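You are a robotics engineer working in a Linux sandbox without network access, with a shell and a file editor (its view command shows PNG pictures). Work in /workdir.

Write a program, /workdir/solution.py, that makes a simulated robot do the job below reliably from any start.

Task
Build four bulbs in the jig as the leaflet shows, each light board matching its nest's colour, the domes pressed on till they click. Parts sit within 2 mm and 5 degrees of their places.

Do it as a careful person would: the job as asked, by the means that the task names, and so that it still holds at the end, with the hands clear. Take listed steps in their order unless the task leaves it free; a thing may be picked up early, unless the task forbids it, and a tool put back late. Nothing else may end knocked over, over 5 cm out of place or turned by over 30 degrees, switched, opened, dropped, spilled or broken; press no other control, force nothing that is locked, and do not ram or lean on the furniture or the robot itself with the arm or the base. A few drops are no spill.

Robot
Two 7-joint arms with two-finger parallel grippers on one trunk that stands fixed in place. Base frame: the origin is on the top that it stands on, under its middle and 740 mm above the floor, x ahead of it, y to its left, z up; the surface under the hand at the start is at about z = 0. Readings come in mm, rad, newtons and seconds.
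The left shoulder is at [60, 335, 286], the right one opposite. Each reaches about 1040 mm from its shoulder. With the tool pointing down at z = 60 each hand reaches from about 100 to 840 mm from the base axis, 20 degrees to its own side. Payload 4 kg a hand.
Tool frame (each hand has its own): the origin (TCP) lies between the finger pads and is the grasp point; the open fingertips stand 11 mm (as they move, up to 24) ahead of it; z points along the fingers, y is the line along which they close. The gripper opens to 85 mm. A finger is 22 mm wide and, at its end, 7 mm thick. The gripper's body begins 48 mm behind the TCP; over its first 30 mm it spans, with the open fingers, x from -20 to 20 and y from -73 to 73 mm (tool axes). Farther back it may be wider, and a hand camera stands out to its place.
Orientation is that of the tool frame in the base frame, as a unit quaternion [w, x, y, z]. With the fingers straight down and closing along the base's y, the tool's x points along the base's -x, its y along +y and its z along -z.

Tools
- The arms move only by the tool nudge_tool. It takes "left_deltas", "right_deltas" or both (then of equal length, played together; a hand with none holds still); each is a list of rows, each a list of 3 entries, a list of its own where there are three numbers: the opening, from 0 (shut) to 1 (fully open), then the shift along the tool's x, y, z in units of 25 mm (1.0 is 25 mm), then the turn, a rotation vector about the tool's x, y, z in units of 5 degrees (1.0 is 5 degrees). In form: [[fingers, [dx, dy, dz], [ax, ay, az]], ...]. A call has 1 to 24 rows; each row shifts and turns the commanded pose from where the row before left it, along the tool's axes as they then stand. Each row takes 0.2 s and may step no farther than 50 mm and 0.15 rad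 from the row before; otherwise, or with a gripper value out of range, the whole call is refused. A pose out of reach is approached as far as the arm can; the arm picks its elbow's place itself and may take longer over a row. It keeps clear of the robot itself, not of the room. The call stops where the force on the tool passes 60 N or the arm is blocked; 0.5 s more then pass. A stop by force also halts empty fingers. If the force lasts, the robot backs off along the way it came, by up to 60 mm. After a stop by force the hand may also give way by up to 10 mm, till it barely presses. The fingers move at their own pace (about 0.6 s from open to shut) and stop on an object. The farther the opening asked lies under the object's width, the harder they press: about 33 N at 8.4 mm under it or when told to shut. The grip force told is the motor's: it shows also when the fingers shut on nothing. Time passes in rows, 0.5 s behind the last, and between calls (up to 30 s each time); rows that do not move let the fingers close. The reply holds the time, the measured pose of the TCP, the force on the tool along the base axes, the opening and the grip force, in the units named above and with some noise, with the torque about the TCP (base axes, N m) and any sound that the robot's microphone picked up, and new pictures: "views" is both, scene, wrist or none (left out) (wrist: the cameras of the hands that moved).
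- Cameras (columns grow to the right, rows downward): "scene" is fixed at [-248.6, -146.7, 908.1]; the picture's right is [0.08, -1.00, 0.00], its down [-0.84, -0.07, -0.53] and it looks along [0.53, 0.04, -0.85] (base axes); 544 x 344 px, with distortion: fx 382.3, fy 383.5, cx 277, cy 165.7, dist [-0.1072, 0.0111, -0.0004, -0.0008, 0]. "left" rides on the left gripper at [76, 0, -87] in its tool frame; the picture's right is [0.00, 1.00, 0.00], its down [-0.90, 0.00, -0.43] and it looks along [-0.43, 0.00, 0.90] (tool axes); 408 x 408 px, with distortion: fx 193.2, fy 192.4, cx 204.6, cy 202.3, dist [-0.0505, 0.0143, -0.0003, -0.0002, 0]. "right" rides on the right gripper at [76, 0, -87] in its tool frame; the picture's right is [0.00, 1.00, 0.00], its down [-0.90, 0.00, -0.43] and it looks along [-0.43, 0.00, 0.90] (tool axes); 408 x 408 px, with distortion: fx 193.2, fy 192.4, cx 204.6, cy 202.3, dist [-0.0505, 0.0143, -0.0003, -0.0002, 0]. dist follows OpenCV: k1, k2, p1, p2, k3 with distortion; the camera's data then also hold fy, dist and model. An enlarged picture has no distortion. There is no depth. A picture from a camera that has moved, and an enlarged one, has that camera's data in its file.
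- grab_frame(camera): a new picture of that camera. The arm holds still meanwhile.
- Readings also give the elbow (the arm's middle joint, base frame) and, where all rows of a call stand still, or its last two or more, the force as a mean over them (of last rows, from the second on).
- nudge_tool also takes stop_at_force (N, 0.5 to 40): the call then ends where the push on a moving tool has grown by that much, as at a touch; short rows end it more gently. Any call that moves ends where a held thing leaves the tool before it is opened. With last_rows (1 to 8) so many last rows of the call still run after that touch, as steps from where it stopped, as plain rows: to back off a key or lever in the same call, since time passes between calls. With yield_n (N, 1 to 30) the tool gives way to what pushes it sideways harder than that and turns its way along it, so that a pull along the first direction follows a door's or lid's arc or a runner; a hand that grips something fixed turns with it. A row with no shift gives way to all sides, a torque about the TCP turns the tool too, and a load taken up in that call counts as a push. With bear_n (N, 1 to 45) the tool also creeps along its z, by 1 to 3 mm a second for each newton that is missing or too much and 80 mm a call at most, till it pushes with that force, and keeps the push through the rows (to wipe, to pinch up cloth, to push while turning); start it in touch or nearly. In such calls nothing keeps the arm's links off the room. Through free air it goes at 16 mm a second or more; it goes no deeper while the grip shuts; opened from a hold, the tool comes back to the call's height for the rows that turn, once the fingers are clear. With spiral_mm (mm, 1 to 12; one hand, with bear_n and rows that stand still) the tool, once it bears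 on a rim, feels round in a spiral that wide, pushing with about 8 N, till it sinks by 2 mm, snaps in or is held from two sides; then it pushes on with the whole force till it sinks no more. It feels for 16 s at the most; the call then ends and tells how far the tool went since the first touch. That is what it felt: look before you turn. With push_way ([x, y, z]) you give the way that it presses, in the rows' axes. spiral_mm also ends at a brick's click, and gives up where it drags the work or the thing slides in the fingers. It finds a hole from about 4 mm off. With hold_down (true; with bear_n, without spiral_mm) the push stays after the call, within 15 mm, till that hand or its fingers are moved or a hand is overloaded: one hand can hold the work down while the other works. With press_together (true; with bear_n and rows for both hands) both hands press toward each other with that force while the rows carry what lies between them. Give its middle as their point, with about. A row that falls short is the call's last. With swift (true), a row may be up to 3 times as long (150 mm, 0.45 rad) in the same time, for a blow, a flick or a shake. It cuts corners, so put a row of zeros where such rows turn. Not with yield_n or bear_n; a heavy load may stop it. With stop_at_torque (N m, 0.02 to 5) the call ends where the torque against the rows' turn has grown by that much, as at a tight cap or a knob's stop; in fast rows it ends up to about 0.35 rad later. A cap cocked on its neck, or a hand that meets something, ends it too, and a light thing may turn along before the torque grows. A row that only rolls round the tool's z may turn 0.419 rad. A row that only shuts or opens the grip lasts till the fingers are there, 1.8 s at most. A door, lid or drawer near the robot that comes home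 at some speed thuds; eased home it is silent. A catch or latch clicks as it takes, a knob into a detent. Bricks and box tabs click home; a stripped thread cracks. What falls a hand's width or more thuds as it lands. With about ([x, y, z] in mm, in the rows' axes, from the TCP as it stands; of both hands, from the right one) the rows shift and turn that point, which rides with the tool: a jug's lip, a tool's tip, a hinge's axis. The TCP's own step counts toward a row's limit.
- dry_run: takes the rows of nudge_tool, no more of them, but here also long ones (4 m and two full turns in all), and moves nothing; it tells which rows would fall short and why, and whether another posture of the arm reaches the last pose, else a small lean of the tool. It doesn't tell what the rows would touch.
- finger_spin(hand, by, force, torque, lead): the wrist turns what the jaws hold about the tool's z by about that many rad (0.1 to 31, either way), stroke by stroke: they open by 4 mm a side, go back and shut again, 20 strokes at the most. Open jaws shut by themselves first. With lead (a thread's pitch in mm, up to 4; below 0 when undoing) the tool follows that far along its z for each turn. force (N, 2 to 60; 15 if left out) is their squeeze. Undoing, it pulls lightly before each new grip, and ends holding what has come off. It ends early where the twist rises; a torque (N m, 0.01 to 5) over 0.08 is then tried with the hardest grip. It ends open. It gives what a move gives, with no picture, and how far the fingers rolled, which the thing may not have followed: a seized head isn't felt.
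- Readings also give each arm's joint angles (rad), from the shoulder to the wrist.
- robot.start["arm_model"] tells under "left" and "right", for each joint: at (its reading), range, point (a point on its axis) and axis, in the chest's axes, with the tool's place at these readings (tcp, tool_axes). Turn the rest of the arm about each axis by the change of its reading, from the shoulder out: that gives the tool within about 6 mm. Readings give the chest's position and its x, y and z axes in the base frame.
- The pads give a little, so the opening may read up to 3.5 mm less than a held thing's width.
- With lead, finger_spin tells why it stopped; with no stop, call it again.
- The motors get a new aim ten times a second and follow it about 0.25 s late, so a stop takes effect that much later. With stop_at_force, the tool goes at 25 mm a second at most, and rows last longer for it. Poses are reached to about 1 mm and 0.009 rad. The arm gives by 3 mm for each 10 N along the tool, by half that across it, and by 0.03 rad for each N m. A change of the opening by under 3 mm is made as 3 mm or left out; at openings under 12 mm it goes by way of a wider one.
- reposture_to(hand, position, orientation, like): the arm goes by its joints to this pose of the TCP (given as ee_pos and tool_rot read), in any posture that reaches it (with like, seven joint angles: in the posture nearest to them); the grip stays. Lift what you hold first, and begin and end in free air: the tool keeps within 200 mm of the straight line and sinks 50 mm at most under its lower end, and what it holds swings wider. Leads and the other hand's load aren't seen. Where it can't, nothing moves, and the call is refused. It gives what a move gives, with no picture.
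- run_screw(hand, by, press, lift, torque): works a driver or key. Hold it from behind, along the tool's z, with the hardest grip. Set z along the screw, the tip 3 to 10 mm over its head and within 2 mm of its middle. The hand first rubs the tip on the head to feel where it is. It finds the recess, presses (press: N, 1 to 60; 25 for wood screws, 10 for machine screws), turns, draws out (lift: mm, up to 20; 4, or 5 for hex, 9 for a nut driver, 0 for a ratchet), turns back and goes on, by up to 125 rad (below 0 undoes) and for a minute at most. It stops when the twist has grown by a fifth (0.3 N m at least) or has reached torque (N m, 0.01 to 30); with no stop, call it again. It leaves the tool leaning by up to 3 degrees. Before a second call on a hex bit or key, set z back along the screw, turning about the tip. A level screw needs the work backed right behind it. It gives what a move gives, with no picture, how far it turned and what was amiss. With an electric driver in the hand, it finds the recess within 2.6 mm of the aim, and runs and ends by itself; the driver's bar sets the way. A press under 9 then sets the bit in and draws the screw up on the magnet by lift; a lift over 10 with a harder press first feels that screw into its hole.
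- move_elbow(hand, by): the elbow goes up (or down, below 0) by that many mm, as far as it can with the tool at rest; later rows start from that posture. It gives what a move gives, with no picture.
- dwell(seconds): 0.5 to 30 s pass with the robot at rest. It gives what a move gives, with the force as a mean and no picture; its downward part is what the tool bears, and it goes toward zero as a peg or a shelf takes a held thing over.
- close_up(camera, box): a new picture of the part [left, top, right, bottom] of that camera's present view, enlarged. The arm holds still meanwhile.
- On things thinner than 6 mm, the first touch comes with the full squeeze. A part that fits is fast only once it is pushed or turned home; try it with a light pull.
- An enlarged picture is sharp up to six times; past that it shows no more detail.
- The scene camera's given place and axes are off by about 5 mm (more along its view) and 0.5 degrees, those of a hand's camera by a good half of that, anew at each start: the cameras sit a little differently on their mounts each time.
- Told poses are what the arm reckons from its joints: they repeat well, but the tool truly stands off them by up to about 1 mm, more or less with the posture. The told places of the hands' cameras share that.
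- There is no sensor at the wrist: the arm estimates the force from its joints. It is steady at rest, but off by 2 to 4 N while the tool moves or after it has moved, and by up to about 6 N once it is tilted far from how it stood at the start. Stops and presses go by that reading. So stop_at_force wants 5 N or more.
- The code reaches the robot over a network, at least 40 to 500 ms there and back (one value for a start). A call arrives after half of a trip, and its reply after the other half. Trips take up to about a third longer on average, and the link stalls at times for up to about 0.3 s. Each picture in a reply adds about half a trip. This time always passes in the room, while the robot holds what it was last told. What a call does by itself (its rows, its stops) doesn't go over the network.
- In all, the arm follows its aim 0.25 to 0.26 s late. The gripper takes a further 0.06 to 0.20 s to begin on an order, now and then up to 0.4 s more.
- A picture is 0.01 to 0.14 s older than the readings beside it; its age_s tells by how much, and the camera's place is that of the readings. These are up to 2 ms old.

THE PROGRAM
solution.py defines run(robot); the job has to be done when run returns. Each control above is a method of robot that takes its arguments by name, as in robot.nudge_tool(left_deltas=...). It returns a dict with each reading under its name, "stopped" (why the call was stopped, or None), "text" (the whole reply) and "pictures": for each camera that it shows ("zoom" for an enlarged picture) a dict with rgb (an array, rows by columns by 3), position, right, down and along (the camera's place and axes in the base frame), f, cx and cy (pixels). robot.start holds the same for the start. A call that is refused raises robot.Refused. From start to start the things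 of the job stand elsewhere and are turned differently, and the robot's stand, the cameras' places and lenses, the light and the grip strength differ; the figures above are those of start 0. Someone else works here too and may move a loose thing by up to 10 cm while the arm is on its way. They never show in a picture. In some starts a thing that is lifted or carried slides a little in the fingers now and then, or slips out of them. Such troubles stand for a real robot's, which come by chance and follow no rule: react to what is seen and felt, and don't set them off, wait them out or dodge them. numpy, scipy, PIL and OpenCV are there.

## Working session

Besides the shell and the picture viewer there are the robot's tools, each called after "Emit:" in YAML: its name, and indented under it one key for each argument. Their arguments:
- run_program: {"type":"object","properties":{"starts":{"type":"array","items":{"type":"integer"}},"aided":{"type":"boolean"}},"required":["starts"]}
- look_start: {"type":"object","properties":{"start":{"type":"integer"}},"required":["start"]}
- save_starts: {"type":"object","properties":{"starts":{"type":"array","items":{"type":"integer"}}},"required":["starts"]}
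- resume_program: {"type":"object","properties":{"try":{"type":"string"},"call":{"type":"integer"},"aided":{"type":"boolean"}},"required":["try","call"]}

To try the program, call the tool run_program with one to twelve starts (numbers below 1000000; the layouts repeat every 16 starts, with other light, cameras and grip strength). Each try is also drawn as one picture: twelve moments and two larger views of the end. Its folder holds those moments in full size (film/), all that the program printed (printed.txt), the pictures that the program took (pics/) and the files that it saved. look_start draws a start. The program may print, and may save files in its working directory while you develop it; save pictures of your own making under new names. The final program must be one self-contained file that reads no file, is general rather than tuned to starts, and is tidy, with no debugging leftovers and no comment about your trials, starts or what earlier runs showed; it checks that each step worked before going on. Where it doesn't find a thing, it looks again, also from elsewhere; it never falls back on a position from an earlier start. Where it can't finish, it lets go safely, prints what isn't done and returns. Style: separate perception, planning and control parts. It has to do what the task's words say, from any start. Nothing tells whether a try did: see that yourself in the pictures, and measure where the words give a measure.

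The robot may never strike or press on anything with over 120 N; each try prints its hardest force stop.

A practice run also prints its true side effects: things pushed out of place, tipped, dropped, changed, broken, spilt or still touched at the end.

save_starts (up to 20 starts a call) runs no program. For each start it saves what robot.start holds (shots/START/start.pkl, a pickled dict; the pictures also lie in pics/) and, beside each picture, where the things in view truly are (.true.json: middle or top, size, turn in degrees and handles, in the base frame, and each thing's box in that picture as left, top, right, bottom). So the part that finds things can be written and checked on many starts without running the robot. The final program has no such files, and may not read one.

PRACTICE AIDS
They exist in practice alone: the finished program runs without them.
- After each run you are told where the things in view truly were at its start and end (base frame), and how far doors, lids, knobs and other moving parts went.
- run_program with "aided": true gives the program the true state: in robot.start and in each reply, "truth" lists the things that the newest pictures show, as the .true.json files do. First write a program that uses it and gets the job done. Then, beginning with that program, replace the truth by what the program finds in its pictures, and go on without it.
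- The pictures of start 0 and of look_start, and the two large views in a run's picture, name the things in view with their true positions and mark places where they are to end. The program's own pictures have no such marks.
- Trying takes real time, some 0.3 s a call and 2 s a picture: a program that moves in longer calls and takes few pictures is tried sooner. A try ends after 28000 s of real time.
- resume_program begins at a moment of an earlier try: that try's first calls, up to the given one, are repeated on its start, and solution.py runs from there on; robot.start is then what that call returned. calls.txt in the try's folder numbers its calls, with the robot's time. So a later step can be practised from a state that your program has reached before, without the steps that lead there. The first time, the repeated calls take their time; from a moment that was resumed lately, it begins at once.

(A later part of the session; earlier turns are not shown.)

View /tmp/m.png

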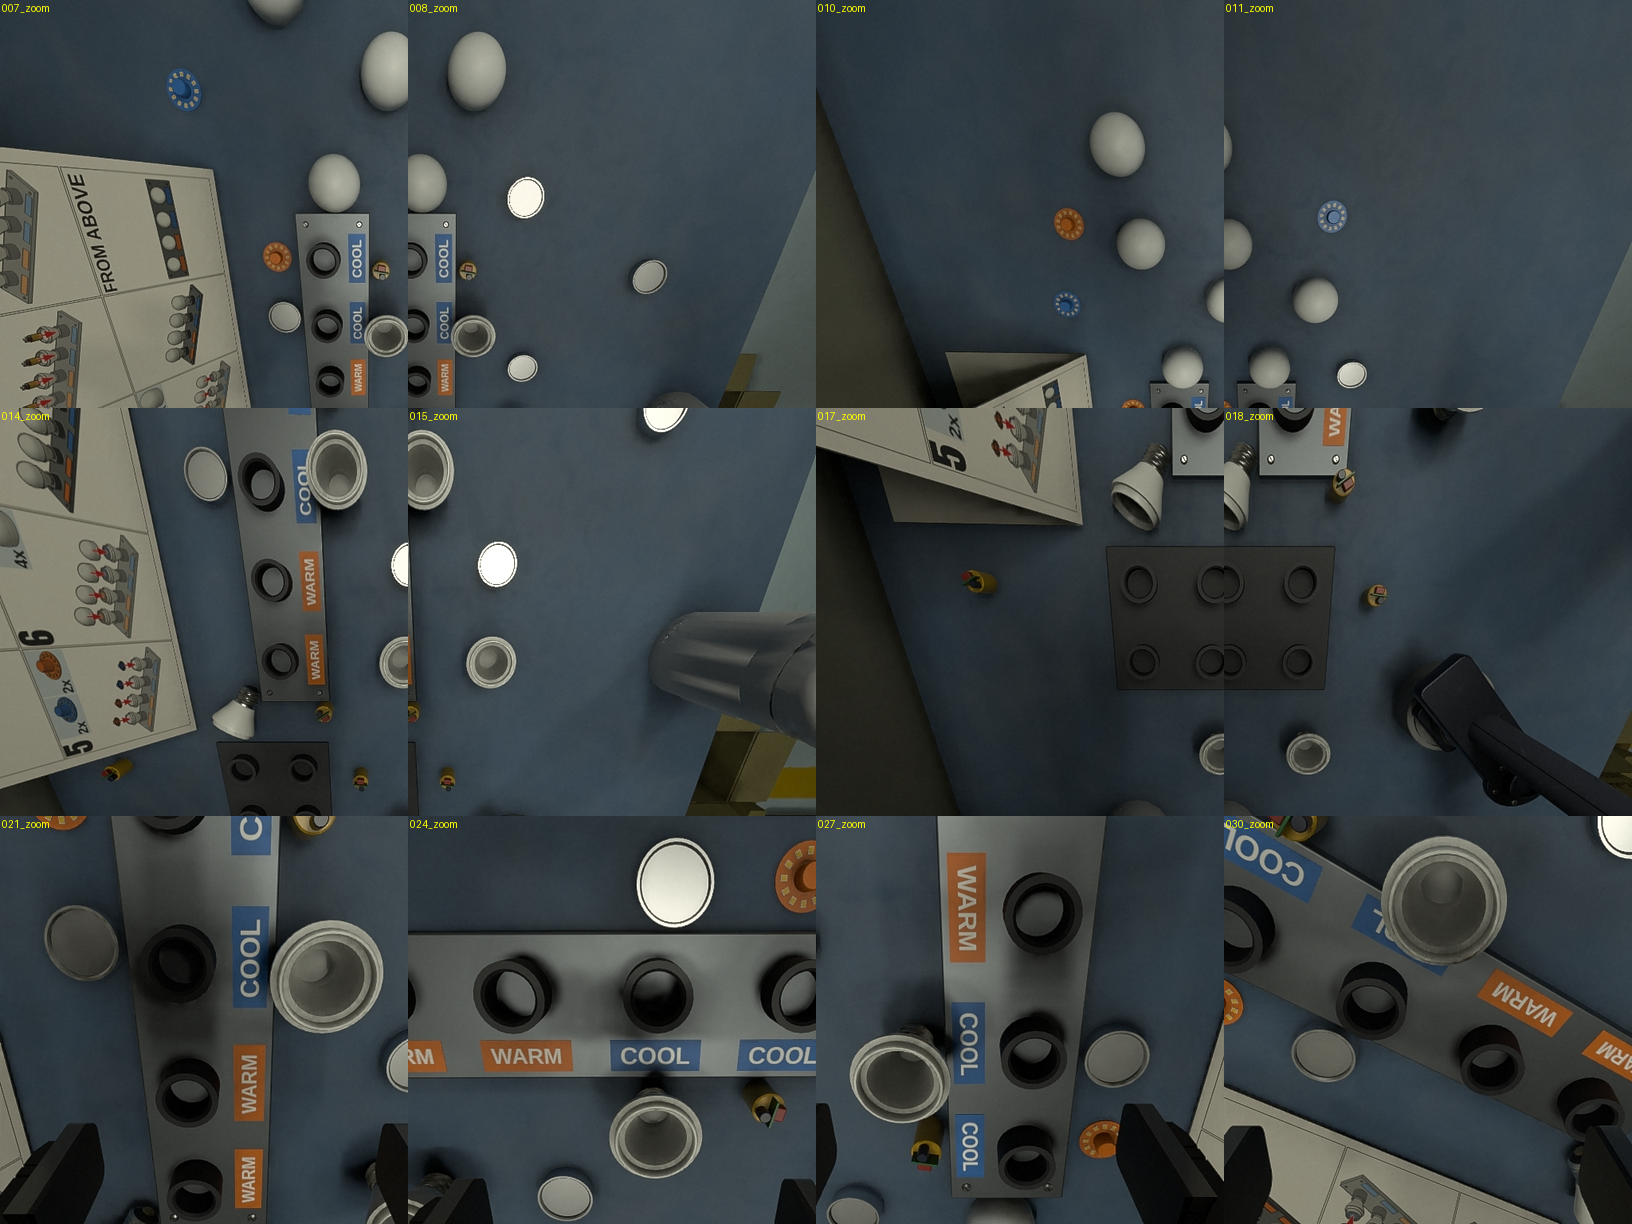

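```bash
cd /workdir && ls -la . src dev runs && wc -l src/* dev/*
```

```text
.:
total 72
drwxr-xr-x  9 agent agent  4096 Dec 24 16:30 .
drwxr-xr-x 22 root  root   4096 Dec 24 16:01 ..
drwxr-xr-x  2 agent agent  4096 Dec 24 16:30 __pycache__
drwxr-xr-x  2 agent agent  4096 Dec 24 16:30 dev
drwxr-xr-x  2 agent agent  4096 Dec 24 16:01 pics
drwxr-xr-x 11 agent agent  4096 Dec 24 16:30 runs
drwxr-xr-x 18 agent agent  4096 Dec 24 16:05 shots
-rw-r--r--  1 agent agent 29347 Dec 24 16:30 solution.py
drwxr-xr-x  2 agent agent  4096 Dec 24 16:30 src
drwxr-xr-x  3 agent agent  4096 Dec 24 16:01 start0

dev:
total 52
drwxr-xr-x 2 agent agent 4096 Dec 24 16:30 .
drwxr-xr-x 9 agent agent 4096 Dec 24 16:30 ..
-rw-r--r-- 1 agent agent 2751 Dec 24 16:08 base.py
-rwxr-xr-x 1 agent agent  237 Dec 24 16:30 build.sh
-rw-r--r-- 1 agent agent  756 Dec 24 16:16 cam.py
-rw-r--r-- 1 agent agent 2112 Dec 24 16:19 k2.py
-rw-r--r-- 1 agent agent 1714 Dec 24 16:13 kin.py
-rw-r--r-- 1 agent agent  691 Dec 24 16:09 mont.py
-rw-r--r-- 1 agent agent 1189 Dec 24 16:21 rect.py
-rw-r--r-- 1 agent agent  709 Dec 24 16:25 t1.py
-rw-r--r-- 1 agent agent 1893 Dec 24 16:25 t2.py
-rw-r--r-- 1 agent agent  929 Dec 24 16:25 util.py
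-rw-r--r-- 1 agent agent 1115 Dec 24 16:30 x_survey.py

runs:
total 44
drwxr-xr-x 11 agent agent 4096 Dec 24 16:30 .
drwxr-xr-x  9 agent agent 4096 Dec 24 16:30 ..
drwxr-xr-x  4 agent agent 4096 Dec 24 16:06 002_start0
drwxr-xr-x  4 agent agent 4096 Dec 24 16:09 003_start0
drwxr-xr-x  4 agent agent 4096 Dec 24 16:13 004_start0
drwxr-xr-x  4 agent agent 4096 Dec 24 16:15 005_start13
drwxr-xr-x  4 agent agent 4096 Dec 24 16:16 005_start3
drwxr-xr-x  4 agent agent 4096 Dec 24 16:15 005_start6
drwxr-xr-x  4 agent agent 4096 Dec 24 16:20 006_start0
drwxr-xr-x  4 agent agent 4096 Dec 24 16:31 007_start3
drwxr-xr-x  4 agent agent 4096 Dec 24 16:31 007_start6

src:
total 44
drwxr-xr-x 2 agent agent 4096 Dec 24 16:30 .
drwxr-xr-x 9 agent agent 4096 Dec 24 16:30 ..
-rw-r--r-- 1 agent agent 2213 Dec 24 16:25 a_head.py
-rw-r--r-- 1 agent agent 5475 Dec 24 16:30 b_models.py
-rw-r--r-- 1 agent agent 7778 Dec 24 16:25 c_fit.py
-rw-r--r-- 1 agent agent 8185 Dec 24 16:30 f_kin.py
-rw-r--r-- 1 agent agent 4581 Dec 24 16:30 h_arm.py
   85 src/a_head.py
  123 src/b_models.py
  151 src/c_fit.py
  171 src/f_kin.py
  103 src/h_arm.py
   54 dev/base.py
    3 dev/build.sh
   17 dev/cam.py
   37 dev/k2.py
   35 dev/kin.py
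   15 dev/mont.py
   18 dev/rect.py
   10 dev/t1.py
   29 dev/t2.py
   16 dev/util.py
   24 dev/x_survey.py
  891 total
```

```bash
cd /workdir && cat src/a_head.py src/b_models.py src/c_fit.py
```

```text
"""Builds four bulbs in the jig, step by step as the leaflet shows.

The file has five parts: models of the things, perception, planning, control and the job itself.
Lengths are in mm, angles in rad, forces in N; places are in the base frame unless said otherwise.
"""
import itertools
from dataclasses import dataclass, field

import cv2
import numpy as np
from scipy.optimize import least_squares
from scipy.spatial.transform import Rotation

# ======================================================================================
# Geometry
# ======================================================================================

X, Y, UP = np.eye(3)
TOOL_DOWN = np.diag([-1.0, 1.0, -1.0])


def unit(v):
    return v / np.maximum(np.linalg.norm(v, axis=-1, keepdims=True), 1e-12)


def wrap(angle):
    return (angle + np.pi) % (2 * np.pi) - np.pi


def turn(rotvec):
    return Rotation.from_rotvec(rotvec).as_matrix()


def heading(angle):
    return np.array([np.cos(angle), np.sin(angle), 0.0])


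def angle_between(a, b):
    return float(np.arccos(np.clip(unit(a) @ unit(b), -1, 1)))


def turn_onto(a, b):
    """The smallest rotation that takes direction a to direction b."""
    return turn(unit(np.cross(a, b) + 1e-12 * X) * angle_between(a, b))


def tool_axes(yaw, pitch=0.0):
    """Tool axes for a hand whose camera faces the heading yaw; pitch lifts the fingertips that way."""
    return turn(yaw * UP) @ TOOL_DOWN @ turn(-pitch * Y)


def flat_distance(a, b):
    return float(np.linalg.norm((a - b)[:2]))


@dataclass
class Pose:
    """A frame: its origin, and its axes as the columns of rot."""
    pos: np.ndarray
    rot: np.ndarray

    def __matmul__(self, other):
        return Pose(self.apply(other.pos), self.rot @ other.rot)

    def apply(self, points):
        return points @ self.rot.T + self.pos

    def local(self, points):
        return (points - self.pos) @ self.rot

    def inverse(self):
        return Pose(-self.pos @ self.rot, self.rot.T)

    def shifted(self, by):
        return Pose(self.pos + by, self.rot)

    @property
    def axis(self):
        return self.rot[:, 2]


def standing(x, y, z=0.0):
    return Pose(np.array([x, y, z], float), np.eye(3))


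# ======================================================================================
# Models of the things
# ======================================================================================

class Shape:
    """A round body, given by the (radius, height) outline of its half section, anticlockwise."""
    CELL = 0.25

    def __init__(self, outline, creases=()):
        self.outline = np.array(outline, float)
        self.creases = np.array(creases, float).reshape(-1, 2)
        self.radius, self.height = self.outline.max(0)
        mirrored = self.outline * [-1, 1]
        width = int((self.radius + 2) / self.CELL)
        solid = np.zeros((int((self.height + 4) / self.CELL), 2 * width), np.uint8)
        for half in (self.outline, mirrored):
            cv2.fillPoly(solid, [np.round((half + [0, 2]) / self.CELL + [width, 0]).astype(np.int32)], 1)
        self.solid = cv2.erode(solid, np.ones((3, 3), np.uint8))[:, width:].astype(bool)

    def contains(self, points):
        row = np.round((points[..., 2] + 2) / self.CELL).astype(int).clip(0, self.solid.shape[0] - 1)
        col = np.round(np.hypot(points[..., 0], points[..., 1]) / self.CELL).astype(int)
        return self.solid[row, col.clip(0, self.solid.shape[1] - 1)]

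    def edges(self, eye, spacing):
        """Points and directions of the creases and outlines that are seen from eye (own frame)."""
        points, directions = [], []
        side = np.diff(self.outline, axis=0)
        length = np.linalg.norm(side, axis=1)
        normal = side[:, ::-1] * [1, -1] / length[:, None]
        level = (normal * (self.outline[:-1] - [0, eye[2]])).sum(1)
        away, bearing = np.hypot(eye[0], eye[1]) + 1e-9, np.arctan2(eye[1], eye[0])

        def add_ring(radius, height, between=None):
            phi = np.linspace(-np.pi, np.pi, max(8, int(2 * np.pi * radius / spacing)), endpoint=False)
            if between:
                facing = [normal[k, 0] * away * np.cos(phi) > level[k] for k in between]
                phi = phi[facing[0] != facing[1]]
            c, s = np.cos(phi + bearing), np.sin(phi + bearing)
            points.append(np.stack([radius * c, radius * s, height + 0 * c], 1))
            directions.append(np.stack([-s, c, 0 * c], 1))

        for radius, height in self.creases:
            add_ring(radius, height)
        for k in range(1, len(side)):
            if not (np.abs(self.creases - self.outline[k]).sum(1) < 0.1).any():
                add_ring(*self.outline[k], between=(k - 1, k))
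        for k in np.flatnonzero((normal[:, 0] > 0.05) & (np.abs(level) < np.abs(normal[:, 0]) * away)):
            count = max(1, int(length[k] / spacing))
            along = self.outline[k] + side[k] * (np.arange(count)[:, None] + 0.5) / count
            for sign in (-1, 1):
                out = heading(bearing + sign * np.arccos(level[k] / (normal[k, 0] * away)))
                points.append(along[:, :1] * out + along[:, 1:] * UP)
                directions.append(np.tile(unit(side[k, 0] * out + side[k, 1] * UP), (count, 1)))
        points, directions = np.vstack(points), np.vstack(directions)
        sight = unit(eye - points)
        hidden = self.contains(points[:, None] + sight[:, None] * np.arange(0.8, 70, 0.8)[:, None]).any(1)
        keep = ~hidden & (np.abs((sight * directions).sum(1)) < 0.97)
        return points[keep], directions[keep]


def dome_outline():
    arc = np.radians(np.arange(0, 91, 7.5))
    return [(0, 0), (26.3, 0), (27.1, 6), (27.5, 12)] + list(zip(27.5 * np.cos(arc), 17 + 27.5 * np.sin(arc)))


SHAPES = {
    "nest": Shape([(13.5, 0), (19, 0), (19, 22), (15, 22), (13.5, 20), (13.5, 0)],
                  [(19, 22), (15, 22), (13.5, 20)]),
    "housing": Shape([(0, 0), (8, 0), (13, 6), (13, 24), (18, 36), (26, 54), (26, 56), (23.1, 56),
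                      (23.1, 61.2), (22.4, 62), (21.3, 62), (20.5, 61.2), (20.5, 56), (17.5, 56),
                      (10.5, 26), (10.5, 12), (0, 12)],
                     [(26, 56), (22.4, 62), (21.3, 62), (20.5, 56), (17.5, 56)]),
    "driver": Shape([(0, 0), (9, 0), (10, 1), (10, 29.3), (8, 30), (8, 39), (0, 39)], [(10, 29.3)]),
    "sink": Shape([(0, 0), (20, 0), (20, 14), (18.5, 14), (17.5, 12.6), (17.5, 11), (0, 11)],
                  [(20, 14), (18.5, 14), (17.5, 11)]),
    "board": Shape([(0, 0), (17, 0), (17, 1.6), (7, 1.6), (7, 12.6), (6.3, 13.4), (0, 13.4)],
                   [(17, 1.6), (6.3, 13.4), (7, 1.6)]),
    "dome": Shape(dome_outline()),
}

NEST_FLOOR, NEST_PITCH = 10.0, 80.0
LEAFLET_WIDTH, LEAFLET_TOP, LEAFLET_DEPTH = 415.0, (149.0, 257.0), 180.0
FINGER_HALF_WIDTH, FULL_OPENING = 11.0, 85.0


def fingertip_reach(opening):
    """How far the fingertips stand ahead of the TCP."""
    return 24.0 - 57.0 + np.sqrt(57.0 ** 2 - (opening / 2 - 5.8) ** 2)


@dataclass(eq=False)
class Part:
    kind: str
    pose: Pose
    colour: str = None

    @property
    def middle(self):
        return self.pose.apply(SHAPES[self.kind].height / 2 * UP)

    @property
    def upright(self):
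        return self.pose.axis[2] > np.cos(np.radians(12))


@dataclass(eq=False)
class Nest:
    pose: Pose
    colour: str
    holds: dict = field(default_factory=dict)


@dataclass
class Bench:
    """What is known of the bench. The y axes of wall and leaflet point into them."""
    wall: Pose = None
    leaflet: Pose = None
    clutter: np.ndarray = None
    nests: list = field(default_factory=list)
    parts: list = field(default_factory=list)


# ======================================================================================
# Perception: pictures, and fitting a shape to their edges
# ======================================================================================

class View:
    """An enlarged (distortion-free) picture, with the camera's told and corrected frames."""
    DIRECTIONS = 12

    def __init__(self, picture, correction=None):
        self.rgb = np.asarray(picture["rgb"])
        self.focal = float(picture["f"])
        self.centre = np.array([picture["cx"], picture["cy"]], float)
        self.told = camera_frame(picture)
        self.camera = self.told @ correction if correction else self.told
        self.log = cv2.GaussianBlur(np.log(self.rgb.astype(np.float32) + 12), (0, 0), 0.9)
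        gx, gy = (cv2.Sobel(self.log, cv2.CV_32F, *d, scale=1 / 8) for d in ((1, 0), (0, 1)))
        self.tensor = np.stack([(gx * gx).mean(2), (gx * gy).mean(2), (gy * gy).mean(2)], 2)
        self.grain = max(0.012, 3 * float(np.sqrt(np.median(self.tensor[..., 0] + self.tensor[..., 2]))))
        angles = np.arange(self.DIRECTIONS) * np.pi / self.DIRECTIONS
        self.maps = np.stack([self.strength(self.tensor, np.cos(a), np.sin(a)) for a in angles])
        self.maps[:, [0, -1]] = self.maps[:, :, [0, -1]] = 0

    def strength(self, tensor, nx, ny):
        """How plain an edge with the normal (nx, ny) is, from 0 to 1."""
        across = tensor[..., 0] * nx * nx + 2 * tensor[..., 1] * nx * ny + tensor[..., 2] * ny * ny
        along = tensor[..., 0] + tensor[..., 2] - across
        contrast = np.maximum(np.sqrt(np.maximum(across, 0)) - np.sqrt(np.maximum(along, 0)), 0)
        return contrast / (contrast + self.grain)

    def project(self, points):
        local = self.camera.local(points)
        return self.centre + self.focal * local[..., :2] / np.maximum(local[..., 2:], 1e-6)

    def ray(self, pixels):
        plane = (np.asarray(pixels, float) - self.centre) / self.focal
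        return np.concatenate([plane, np.ones_like(plane[..., :1])], -1) @ self.camera.rot.T

    def on_level(self, pixels, height):
        ray = self.ray(pixels)
        return self.camera.pos + ray * (height - self.camera.pos[2]) / np.minimum(ray[..., 2:], -1e-6)

    def inside(self, pixels, margin=2):
        return ((pixels >= margin) & (pixels < np.array(self.rgb.shape[1::-1]) - 1 - margin)).all(-1)

    def sample(self, image, pixels):
        grid = np.atleast_2d(pixels.astype(np.float32)).reshape(-1, pixels.shape[-2], 2)
        values = cv2.remap(image, grid, None, cv2.INTER_LINEAR, borderMode=cv2.BORDER_REPLICATE)
        return values.reshape(pixels.shape[:-1] + image.shape[2:])

    def scale_at(self, point):
        """Pixels per mm."""
        return self.focal / self.camera.local(point)[2]


def camera_frame(picture):
    axes = np.array([picture[k] for k in ("right", "down", "along")], float).T
    return Pose(np.array(picture["position"], float), Rotation.from_matrix(axes).as_matrix())


@dataclass
class Outline:
    """Where a shape's edges should lie in a view."""
    points: np.ndarray
    pixels: np.ndarray
    normals: np.ndarray


@dataclass
class Fit:
    """A shape's pose, the share of its edges that were found, and those edges."""
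    pose: Pose
    support: float
    found: Outline = None


def outline_in(view, shape, pose, hidden=None, spacing=1.5):
    points, directions = shape.edges(pose.local(view.camera.pos), spacing)
    points, directions = pose.apply(points), directions @ pose.rot.T
    pixels = view.project(points)
    tangent = unit(view.project(points + 0.1 * directions) - pixels)
    keep = view.inside(pixels)
    if hidden:
        keep &= ~hidden(points)
    return Outline(points[keep], pixels[keep], tangent[keep, ::-1] * [1, -1])


def edge_scores(view, outline, shifts):
    """The mean edge strength along an outline, for each shift of it in the picture."""
    direction = np.arctan2(outline.normals[:, 1], outline.normals[:, 0])
    bins = np.round(direction * view.DIRECTIONS / np.pi).astype(int) % view.DIRECTIONS
    at = np.round(outline.pixels + shifts[:, None]).astype(int)
    rows, cols = at[..., 1].clip(0, view.rgb.shape[0] - 1), at[..., 0].clip(0, view.rgb.shape[1] - 1)
    return view.maps[bins, rows, cols].mean(1)


def slide_to_edges(view, shape, pose, moves, reach, hidden):
    """Searches up to reach mm around pose for the shift that lays the outline on most edges."""
    middle = pose.apply(0.7 * shape.height * UP)
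    scale = view.scale_at(middle)
    outline = outline_in(view, shape, pose, hidden, spacing=max(3.0, 2 / scale))
    if len(outline.points) < 8:
        return pose, 0.0
    steps = np.arange(-reach * scale, reach * scale + 0.01, 1.5 if scale > 2 else 1.0)
    shifts = np.stack(np.meshgrid(steps, steps), -1).reshape(-1, 2)
    scores = edge_scores(view, outline, shifts)
    slope = (view.project(middle + moves) - view.project(middle)).T
    return pose.shifted(np.linalg.pinv(slope) @ shifts[scores.argmax()] @ moves), float(scores.max())


def nearest_edges(view, outline, reach):
    """For each outline point: the offset along its normal to the best edge near by, and its strength."""
    steps = np.arange(-reach - 0.5, reach + 0.51, 0.5)
    tensor = view.sample(view.tensor, outline.pixels[:, None] + steps[:, None] * outline.normals[:, None])
    profile = view.strength(tensor, outline.normals[:, :1], outline.normals[:, 1:])
    profile = cv2.GaussianBlur(profile.astype(np.float32), (5, 1), 1.0, borderType=cv2.BORDER_REPLICATE)
    before, here, after = profile[:, :-2], profile[:, 1:-1], profile[:, 2:]
    peaks = np.where((here >= before) & (here > after), here, 0)
    best = (peaks * np.exp(-(steps[1:-1] / reach) ** 2)).argmax(1)
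    a, b, c = (v[np.arange(len(best)), best] for v in (before, here, after))
    fraction = np.clip(0.5 * (a - c) / np.minimum(a - 2 * b + c, -1e-6), -0.5, 0.5)
    return steps[1:-1][best] + 0.5 * fraction, peaks[np.arange(len(best)), best]


def fit_shape(view, shape, pose, moves, turns=(), reach=0.0, hidden=None):
    """Moves a shape along the directions moves, and about the axes turns, onto the picture's edges."""
    moves, turns = np.array(moves, float), np.array(turns, float).reshape(-1, 3)
    if reach:
        pose, _ = slide_to_edges(view, shape, pose, moves, reach, hidden)
    scale = view.scale_at(pose.pos)
    for window in (4.0, 4.0, 3.0, 2.5, 2.0, 2.0):
        outline = outline_in(view, shape, pose, hidden, spacing=max(1.2, 1.5 / scale))
        if len(outline.points) < 12:
            return Fit(pose, 0.0)
        offset, strength = nearest_edges(view, outline, max(1.5, window * min(1.0, scale / 4)))
        pivot = outline.points.mean(0)
        motions = [m + 0 * outline.points for m in moves]
        motions += [np.cross(t, outline.points - pivot) / shape.radius for t in turns]
        slope = np.stack([((view.project(outline.points + 0.1 * m) - outline.pixels) * outline.normals).sum(1)
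                          for m in motions], 1) / 0.1
        step = np.zeros(len(motions))
        for _ in range(4):
            weight = strength ** 2 / (1 + ((offset - slope @ step) / (0.3 * window)) ** 2)
            step = np.linalg.solve((slope.T * weight) @ slope + 0.02 * scale ** 2 * np.eye(len(step)),
                                   (slope.T * weight) @ offset)
        rot = turn(step[len(moves):] @ turns / shape.radius)
        pose = Pose(pivot + rot @ (pose.pos - pivot) + step[:len(moves)] @ moves, rot @ pose.rot)
    good = (strength > 0.3) & (np.abs(offset - slope @ step) < max(0.8, 0.25 * scale))
    found = outline.pixels + offset[:, None] * outline.normals
    return Fit(pose, float(good.mean()), Outline(outline.points[good], found[good], outline.normals[good]))
```

```bash
cd /workdir && cat src/f_kin.py src/h_arm.py dev/x_survey.py dev/build.sh dev/util.py dev/mont.py
```

```text
# ======================================================================================
# Planning: kinematics and clearances
# ======================================================================================

WRIST_TO_TCP = 310.0


class Kinematics:
    """One arm's joints, for many postures at a time."""

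    def __init__(self, model, chest):
        self.axes = unit(np.array(model["axis"], float))
        self.points = np.array(model["point"], float) + chest
        self.at = np.array(model["at"], float)
        self.limits = np.array(model["range"], float)
        self.tool = Pose(np.array(model["tcp"], float) + chest, np.array(model["tool_axes"], float).T)
        self.skews = [np.cross(np.eye(3), axis) for axis in self.axes]
        self.sense = np.sign(self.axes[0, 2])

    def forward(self, joints):
        """TCP places, tool axes, and a point and the direction of each joint's axis."""
        joints = np.atleast_2d(joints)
        rot, shift = np.tile(np.eye(3), (len(joints), 1, 1)), np.zeros((len(joints), 3))
        points, axes = np.empty((2, len(joints), 7, 3))
        for i, (skew, point) in enumerate(zip(self.skews, self.points)):
            points[:, i], axes[:, i] = rot @ point + shift, rot @ self.axes[i]
            angle = (joints[:, i] - self.at[i])[:, None, None]
            rot = rot @ (np.eye(3) + np.sin(angle) * skew + (1 - np.cos(angle)) * (skew @ skew))
            shift = points[:, i] - rot @ point
        return rot @ self.tool.pos + shift, rot @ self.tool.rot, points, axes

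    def pose(self, joints):
        pos, rot, _, _ = self.forward(joints)
        return Pose(pos[0], Rotation.from_matrix(rot[0]).as_matrix())

    def step(self, joints, pos, rot, free=np.ones(7)):
        """The least joint motion toward the tool poses, as the arm itself makes it; and the miss."""
        now, axes_now, points, axes = self.forward(joints)
        jacobian = np.concatenate([np.cross(axes, now[:, None] - points) / 1000, axes], 2) * free[:, None]
        twist = Rotation.from_matrix(rot @ axes_now.transpose(0, 2, 1)).as_rotvec()
        error = np.concatenate([(pos - now) / 1000, twist], 1)
        square = jacobian.transpose(0, 2, 1) @ jacobian + 1e-5 * np.eye(6)
        change = (jacobian @ np.linalg.solve(square, error[..., None]))[..., 0]
        change /= np.maximum(1, np.abs(change).max(1, keepdims=True) / 0.4)
        return joints + change, np.linalg.norm(error, axis=1)

    def solve(self, pos, rot, swivel):
        """Elbow-up postures with the third joint at swivel, and which of them reach their poses."""
        reach = pos - WRIST_TO_TCP * rot[:, :, 2] - self.points[0]
        joints = np.tile([0, 0.5, 0, 1.7, 0, 0.94, 0], (len(pos), 1))
        joints[:, 0] = self.sense * np.arctan2(reach[:, 1], reach[:, 0])
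        seed = self.forward(joints)[1]
        joints[:, 6] = self.sense * (np.arctan2(rot[:, 1, 1], rot[:, 0, 1])
                                     - np.arctan2(seed[:, 1, 1], seed[:, 0, 1]))
        for i in range(15):
            joints[:, 2] = swivel * min(1, i / 7)
            joints, miss = self.step(joints, pos, rot, np.array([1, 1, 0, 1, 1, 1, 1.0]))
        joints = wrap(joints)
        return joints, (miss < 1e-3) & self.allows(joints)

    def follow(self, joints, start, end, rot):
        """The postures after straight tool moves, and which of them stay within the joints' ranges."""
        fine = np.ones(len(joints), bool)
        for share in (0.2, 0.4, 0.6, 0.8, 1, 1, 1):
            joints, miss = self.step(joints, start + share * (end - start), rot)
            fine &= self.allows(joints)
        return joints, fine & (miss < 1e-3)

    def allows(self, joints):
        margin = np.array([0.1, 0.1, 0.1, 0.05, 0.1, 0.08, 0.12])
        within = (joints > self.limits[:, 0] + margin) & (joints < self.limits[:, 1] - margin)
        return within.all(1) & (joints[:, 3] > 0.35)

    def links(self, joints):
        """Spheres (x, y, z, radius) round the upper arm and the forearm."""
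        points = self.forward(joints)[2]
        shoulder, elbow, wrist = points[:, 1], points[:, 3], points[:, 5]
        chain = [(shoulder + s * (elbow - shoulder), r) for s, r in zip(np.linspace(0, 1, 8), UPPER_ARM_RADII)]
        chain += [(elbow + s * (wrist - elbow), 52) for s in np.linspace(0, 1, 7)[1:]]
        return np.stack([np.column_stack([p, np.full(len(p), r)]) for p, r in chain], 1)

    def column(self):
        return np.array([[*self.points[0, :2], z, 54] for z in range(20, 290, 45)])


UPPER_ARM_RADII = (62, 58, 52, 50, 50, 52, 58, 60)


def finger_spheres(opening):
    """Points and spheres (x, y, z, radius) that outline the fingers, in the tool frame."""
    half, tip = opening / 2, fingertip_reach(opening)
    finger = [(x, half + y, tip - back, 0) for x in (-11, 0, 11)
              for y, back in ((0, 0), (7, 0), (0, 12), (8, 12), (0, 24), (10, 24))]
    knuckle = np.array([half + 18, tip - 50])
    hinge = np.array([55, -66 - opening / 5])
    for x in (-6, 6):
        finger += [(x, half + 9, tip - 35, 9), (x, *knuckle, 13), (x, *(knuckle + hinge) / 2, 14), (x, *hinge, 16)]
    finger = np.array(finger, float)
    return np.vstack([finger, finger * [1, -1, 1, 1]])


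HAND_SPHERES = np.array(
    [(0, y, -69, 22) for y in (-22, 0, 22)] + [(0, 0, -112, 41), (0, 0, -148, 42)]
    + [(0, 0, z, 47) for z in (-185, -225, -265)] + [(81, 0, -94, 23), (52, 0, -110, 12), (-46, 0, -97, 25)]
    + [(58, y, -150, 21) for y in (-28, 0, 28)], float)


def part_spheres(kind, pose):
    """Points round a part's widest rims."""
    shape = SHAPES[kind]
    phi = np.linspace(0, 2 * np.pi, 8, endpoint=False)
    rims = shape.outline[cv2.convexHull(shape.outline.astype(np.float32), returnPoints=False)[:, 0]]
    points = np.array([r * heading(a) + z * UP for r, z in rims[::1 + len(rims) // 8] for a in phi])
    return np.column_stack([pose.apply(points), np.zeros(len(points))])


def place_spheres(spheres, pos, rot):
    centres = np.einsum("nij,sj->nsi", rot, spheres[:, :3]) + pos[:, None]
    return np.concatenate([centres, np.broadcast_to(spheres[:, 3:], centres.shape[:2] + (1,))], 2)


def to_box(points, low, high):
    beyond = np.maximum(np.array(low) - points, points - np.array(high))
    return np.linalg.norm(np.maximum(beyond, 0), axis=-1) + np.minimum(beyond.max(-1), 0)


def to_cylinder(points, radius, bottom, top):
    section = np.stack([np.hypot(points[..., 0], points[..., 1]), points[..., 2]], -1)
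    return to_box(section, (-radius, bottom), (radius, top))


def to_rod(points, start, end, radius):
    start, along = np.array(start, float), np.subtract(end, start)
    share = np.clip((points - start) @ along / (along @ along), 0, 1)
    return np.linalg.norm(points - start - share[..., None] * along, axis=-1) - radius


def to_trunk(points):
    """Distance to the robot's trunk: a foot, a bracket, a leaning mast and its head."""
    return np.minimum.reduce([
        to_cylinder(points, 52, -50, 47), to_cylinder(points, 42, 0, 90),
        to_box(points, (-116, -29, 82), (80, 29, 110)),
        to_rod(points, (0, 0, 107), (-112, 0, 830), 21), to_rod(points, (-108, -40, 840), (-108, 40, 840), 80)])


def to_leaflet(points):
    back, top = LEAFLET_TOP
    front = points[..., 1:] @ unit(np.array([-top, back]))
    bounds = to_box(points, (-LEAFLET_WIDTH / 2, -5, -50), (LEAFLET_WIDTH / 2, LEAFLET_DEPTH, top + 5))
    return np.maximum(front, bounds)


def to_part(points, kind, pose):
    local = pose.local(points)
    if kind == "housing":
        return np.minimum(to_cylinder(local, 26, 36, 62), to_cylinder(local, 17, 0, 36))
    if kind == "dome":
        return np.maximum(to_rod(local, (0, 0, 0), (0, 0, 17), 27.5), -local[..., 2])
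    return to_cylinder(local, SHAPES[kind].radius, 0, SHAPES[kind].height + (kind == "driver"))


def least_gap(spheres, distances):
    return (distances - spheres[..., 3]).min(-1)


def gap_between(spheres, others):
    others = np.broadcast_to(others, spheres.shape[:1] + others.shape[-2:])
    apart = np.linalg.norm(spheres[:, :, None, :3] - others[:, None, :, :3], axis=-1)
    return least_gap(spheres, (apart - others[:, None, :, 3]).min(-1))


# ======================================================================================
# Control: one arm, its gripper and its camera
# ======================================================================================

class Setback(Exception):
    """A step didn't work; the job goes on with another try."""


class Arm:
    """Moves one arm, and keeps the pose that it was told to take (aim) beside the measured one."""
    ROW_SHIFT, ROW_TURN, ROWS = 45.0, 0.13, 24

    def __init__(self, robot, side, readings):
        self.robot, self.side, self.readings = robot, side, readings
        self.kinematics = Kinematics(robot.start["arm_model"][side], np.array(readings["chest position"], float))
        self.aim = self.pose
        self.opening = FULL_OPENING
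        self.lens = robot.start["pictures"][side]
        self.mount = self.pose.inverse() @ camera_frame(self.lens)
        self.correction = None
        self.rest = self.rest_posture()

    def reading(self, name):
        return np.array(self.readings[f"{self.side}_{name}"], float)

    @property
    def pose(self):
        return Pose(self.reading("ee_pos"), Rotation.from_quat(np.roll(self.reading("tool_rot"), -1)).as_matrix())

    @property
    def joints(self):
        return self.reading("joint angles")

    @property
    def width(self):
        return float(self.reading("width"))

    def rest_posture(self):
        """Upper arm upright and the hand high up, toward where it is now."""
        reach = self.pose.pos - self.kinematics.points[0]
        bearing = self.kinematics.sense * np.arctan2(reach[1], reach[0])
        return np.array([bearing, 0, 0, 0.7, 0, 1.85, np.clip(self.joints[6], -1.6, 1.6)])

    def call(self, control, **arguments):
        try:
            reply = getattr(self.robot, control)(**arguments)
        except self.robot.Refused as refusal:
            raise Setback(f"{control} was refused: {refusal}") from refusal
        self.readings.update(reply)
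        return reply

    def rows_to(self, targets, step):
        rows, pose = [], self.aim
        for target in targets:
            shift = target.pos - pose.pos
            twist = Rotation.from_matrix(pose.rot.T @ target.rot).as_rotvec()
            count = max(1, int(np.ceil(max(np.linalg.norm(shift) / step, np.linalg.norm(twist) / self.ROW_TURN))))
            for i in range(count):
                along = shift @ pose.rot @ turn(twist * i / count) / count
                rows.append([self.opening / FULL_OPENING, (along / 25).tolist(),
                             (np.degrees(twist) / count / 5).tolist()])
            pose = target
        return rows

    def glide(self, *targets, step=ROW_SHIFT, **options):
        """Moves the tool in straight lines; returns the last reply."""
        rows = self.rows_to(targets, step)
        for first in range(0, len(rows), self.ROWS):
            reply = self.call("nudge_tool", **{f"{self.side}_deltas": rows[first:first + self.ROWS]}, **options)
            if reply["stopped"]:
                self.aim = self.pose
                return reply
        self.aim = targets[-1]
        return reply

    def swing(self, joints, pose=None):
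        """Goes by the joints to a posture; pose is the exact tool pose wanted there."""
        pose = pose or self.kinematics.pose(joints)
        reply = self.call("reposture_to", hand=self.side, position=pose.pos.tolist(), like=joints.tolist(),
                          orientation=np.roll(Rotation.from_matrix(pose.rot).as_quat(), 1).tolist())
        arrived = not reply["stopped"] and np.linalg.norm(self.pose.pos - pose.pos) < 6
        self.aim = pose if arrived else self.pose
        if not arrived:
            raise Setback(f"the {self.side} arm didn't arrive: {reply['stopped']}")

    def set_opening(self, opening):
        self.opening = float(np.clip(opening, 0, FULL_OPENING))
        return self.glide(self.aim)

    def picture(self, box):
        reply = self.call("close_up", camera=self.side, box=[int(round(v)) for v in box])
        return View(reply["pictures"]["zoom"], self.correction)

    def look_at(self, point, half):
        """An enlarged picture of what lies within half mm of point."""
        local = (self.pose @ self.mount).local(point)
        size = self.lens["rgb"].shape[0]
        pixel = self.lens["f"] * local[:2] / local[2] + [self.lens["cx"], self.lens["cy"]]
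        half = np.clip(self.lens["f"] * half / local[2], size / 12, size / 2)
        pixel = np.clip(pixel, half, size - half)
        return self.picture([*(pixel - half), *(pixel + half)])


def run(robot):
    rd=dict(robot.start)
    L,R=Arm(robot,'left',rd),Arm(robot,'right',rd)
    def sw(a,q,p=None):
        t=rd['clock']; q0=a.joints
        try: a.swing(q,p)
        except Setback as e: print('FAIL',e)
        print(a.side,np.round(a.joints-q,2),round(rd['clock']-t,1),np.abs(q-q0).max().round(2))
    for a in (L,R):
        a.glide(a.aim.shifted(60*UP))
    via=L.rest.copy(); via[0]=L.joints[0]; via[2]=-(L.rest[0]-via[0])
    print(L.kinematics.pose(via).pos,L.kinematics.pose(L.rest).pos)
    sw(L,L.rest)
    def go(p,yaw,pitch=0):
        pose=Pose(np.array(p,float),tool_axes(np.radians(yaw),np.radians(pitch)))
        q,ok=R.kinematics.solve(pose.pos[None],pose.rot[None],0.0)
        if not ok[0]: print('noik',p,q)
        sw(R,q[0],pose)
    for p in [(450,-250,330),(630,-380,330),(240,-110,330),(170,130,330)]:
        go(p,135)
        R.picture([0,0,228,228]); R.picture([180,0,408,228])
    for p,yaw,pitch in [((390,-170,150),135,0),((400,-190,170),225,0),((390,-170,150),315,0),((400,-190,170),75,10)]:
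        go(p,yaw,pitch)
        R.look_at(np.array([410,-160,30.]),110)
#!/bin/bash
# usage: build.sh [extra files]  -> solution.py
cd /workdir; cat src/*.py "$@" | python3 -c "import sys; sys.stdout.write(sys.stdin.read().rstrip()+'\n')" > solution.py; python3 -m py_compile solution.py && wc -l solution.py
import sys,glob,json,pickle,time
sys.path.insert(0,'/workdir/dev')
for _f in sorted(glob.glob('/workdir/src/*.py')): exec(compile(open(_f).read(),_f,'exec'))
from cam import load
np.set_printoptions(precision=2,suppress=True,linewidth=160)
def draw(view,items,gamma=0.7,s=2,hidden=None):
    im=cv2.resize((255*(view.rgb/255.)**gamma).astype(np.uint8),None,fx=s,fy=s,interpolation=cv2.INTER_CUBIC)
    for shape,pose in items:
        o=outline_in(view,shape,pose,hidden,max(1.5,3/view.scale_at(pose.pos)))
        for u,v in o.pixels: cv2.circle(im,(int((u+.5)*s),int((v+.5)*s)),1 if s>1 else 0,(255,0,0),-1)
    return im
def show(ims,cols,out='/tmp/m.png'):
    h=max(i.shape[0] for i in ims); w=max(i.shape[1] for i in ims)
    W=np.zeros((h*((len(ims)+cols-1)//cols),w*cols,3),np.uint8)
    for k,i in enumerate(ims): W[(k//cols)*h:(k//cols)*h+i.shape[0],(k%cols)*w:(k%cols)*w+i.shape[1]]=i
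    cv2.imwrite(out,W[:,:,::-1])
import sys,glob
from PIL import Image, ImageDraw
def mont(fs,out,cols=4,size=None):
    ims=[Image.open(f).convert('RGB') for f in fs]
    if size: ims=[i.resize((size,int(size*i.height/i.width)),Image.LANCZOS) for i in ims]
    w=max(i.width for i in ims); h=max(i.height for i in ims)
    rows=(len(ims)+cols-1)//cols
    W=Image.new('RGB',(w*cols,h*rows))
    d=ImageDraw.Draw(W)
    for k,(i,f) in enumerate(zip(ims,fs)):
        W.paste(i,((k%cols)*w,(k//cols)*h)); d.text(((k%cols)*w+2,(k//cols)*h+2),f.split('/')[-1][:-4],fill=(255,255,0))
    W.save(out)
if __name__=='__main__':
    cols=int(sys.argv[1]); size=int(sys.argv[2]) or None
    mont(sys.argv[3:],'/tmp/m.png',cols,size)
```

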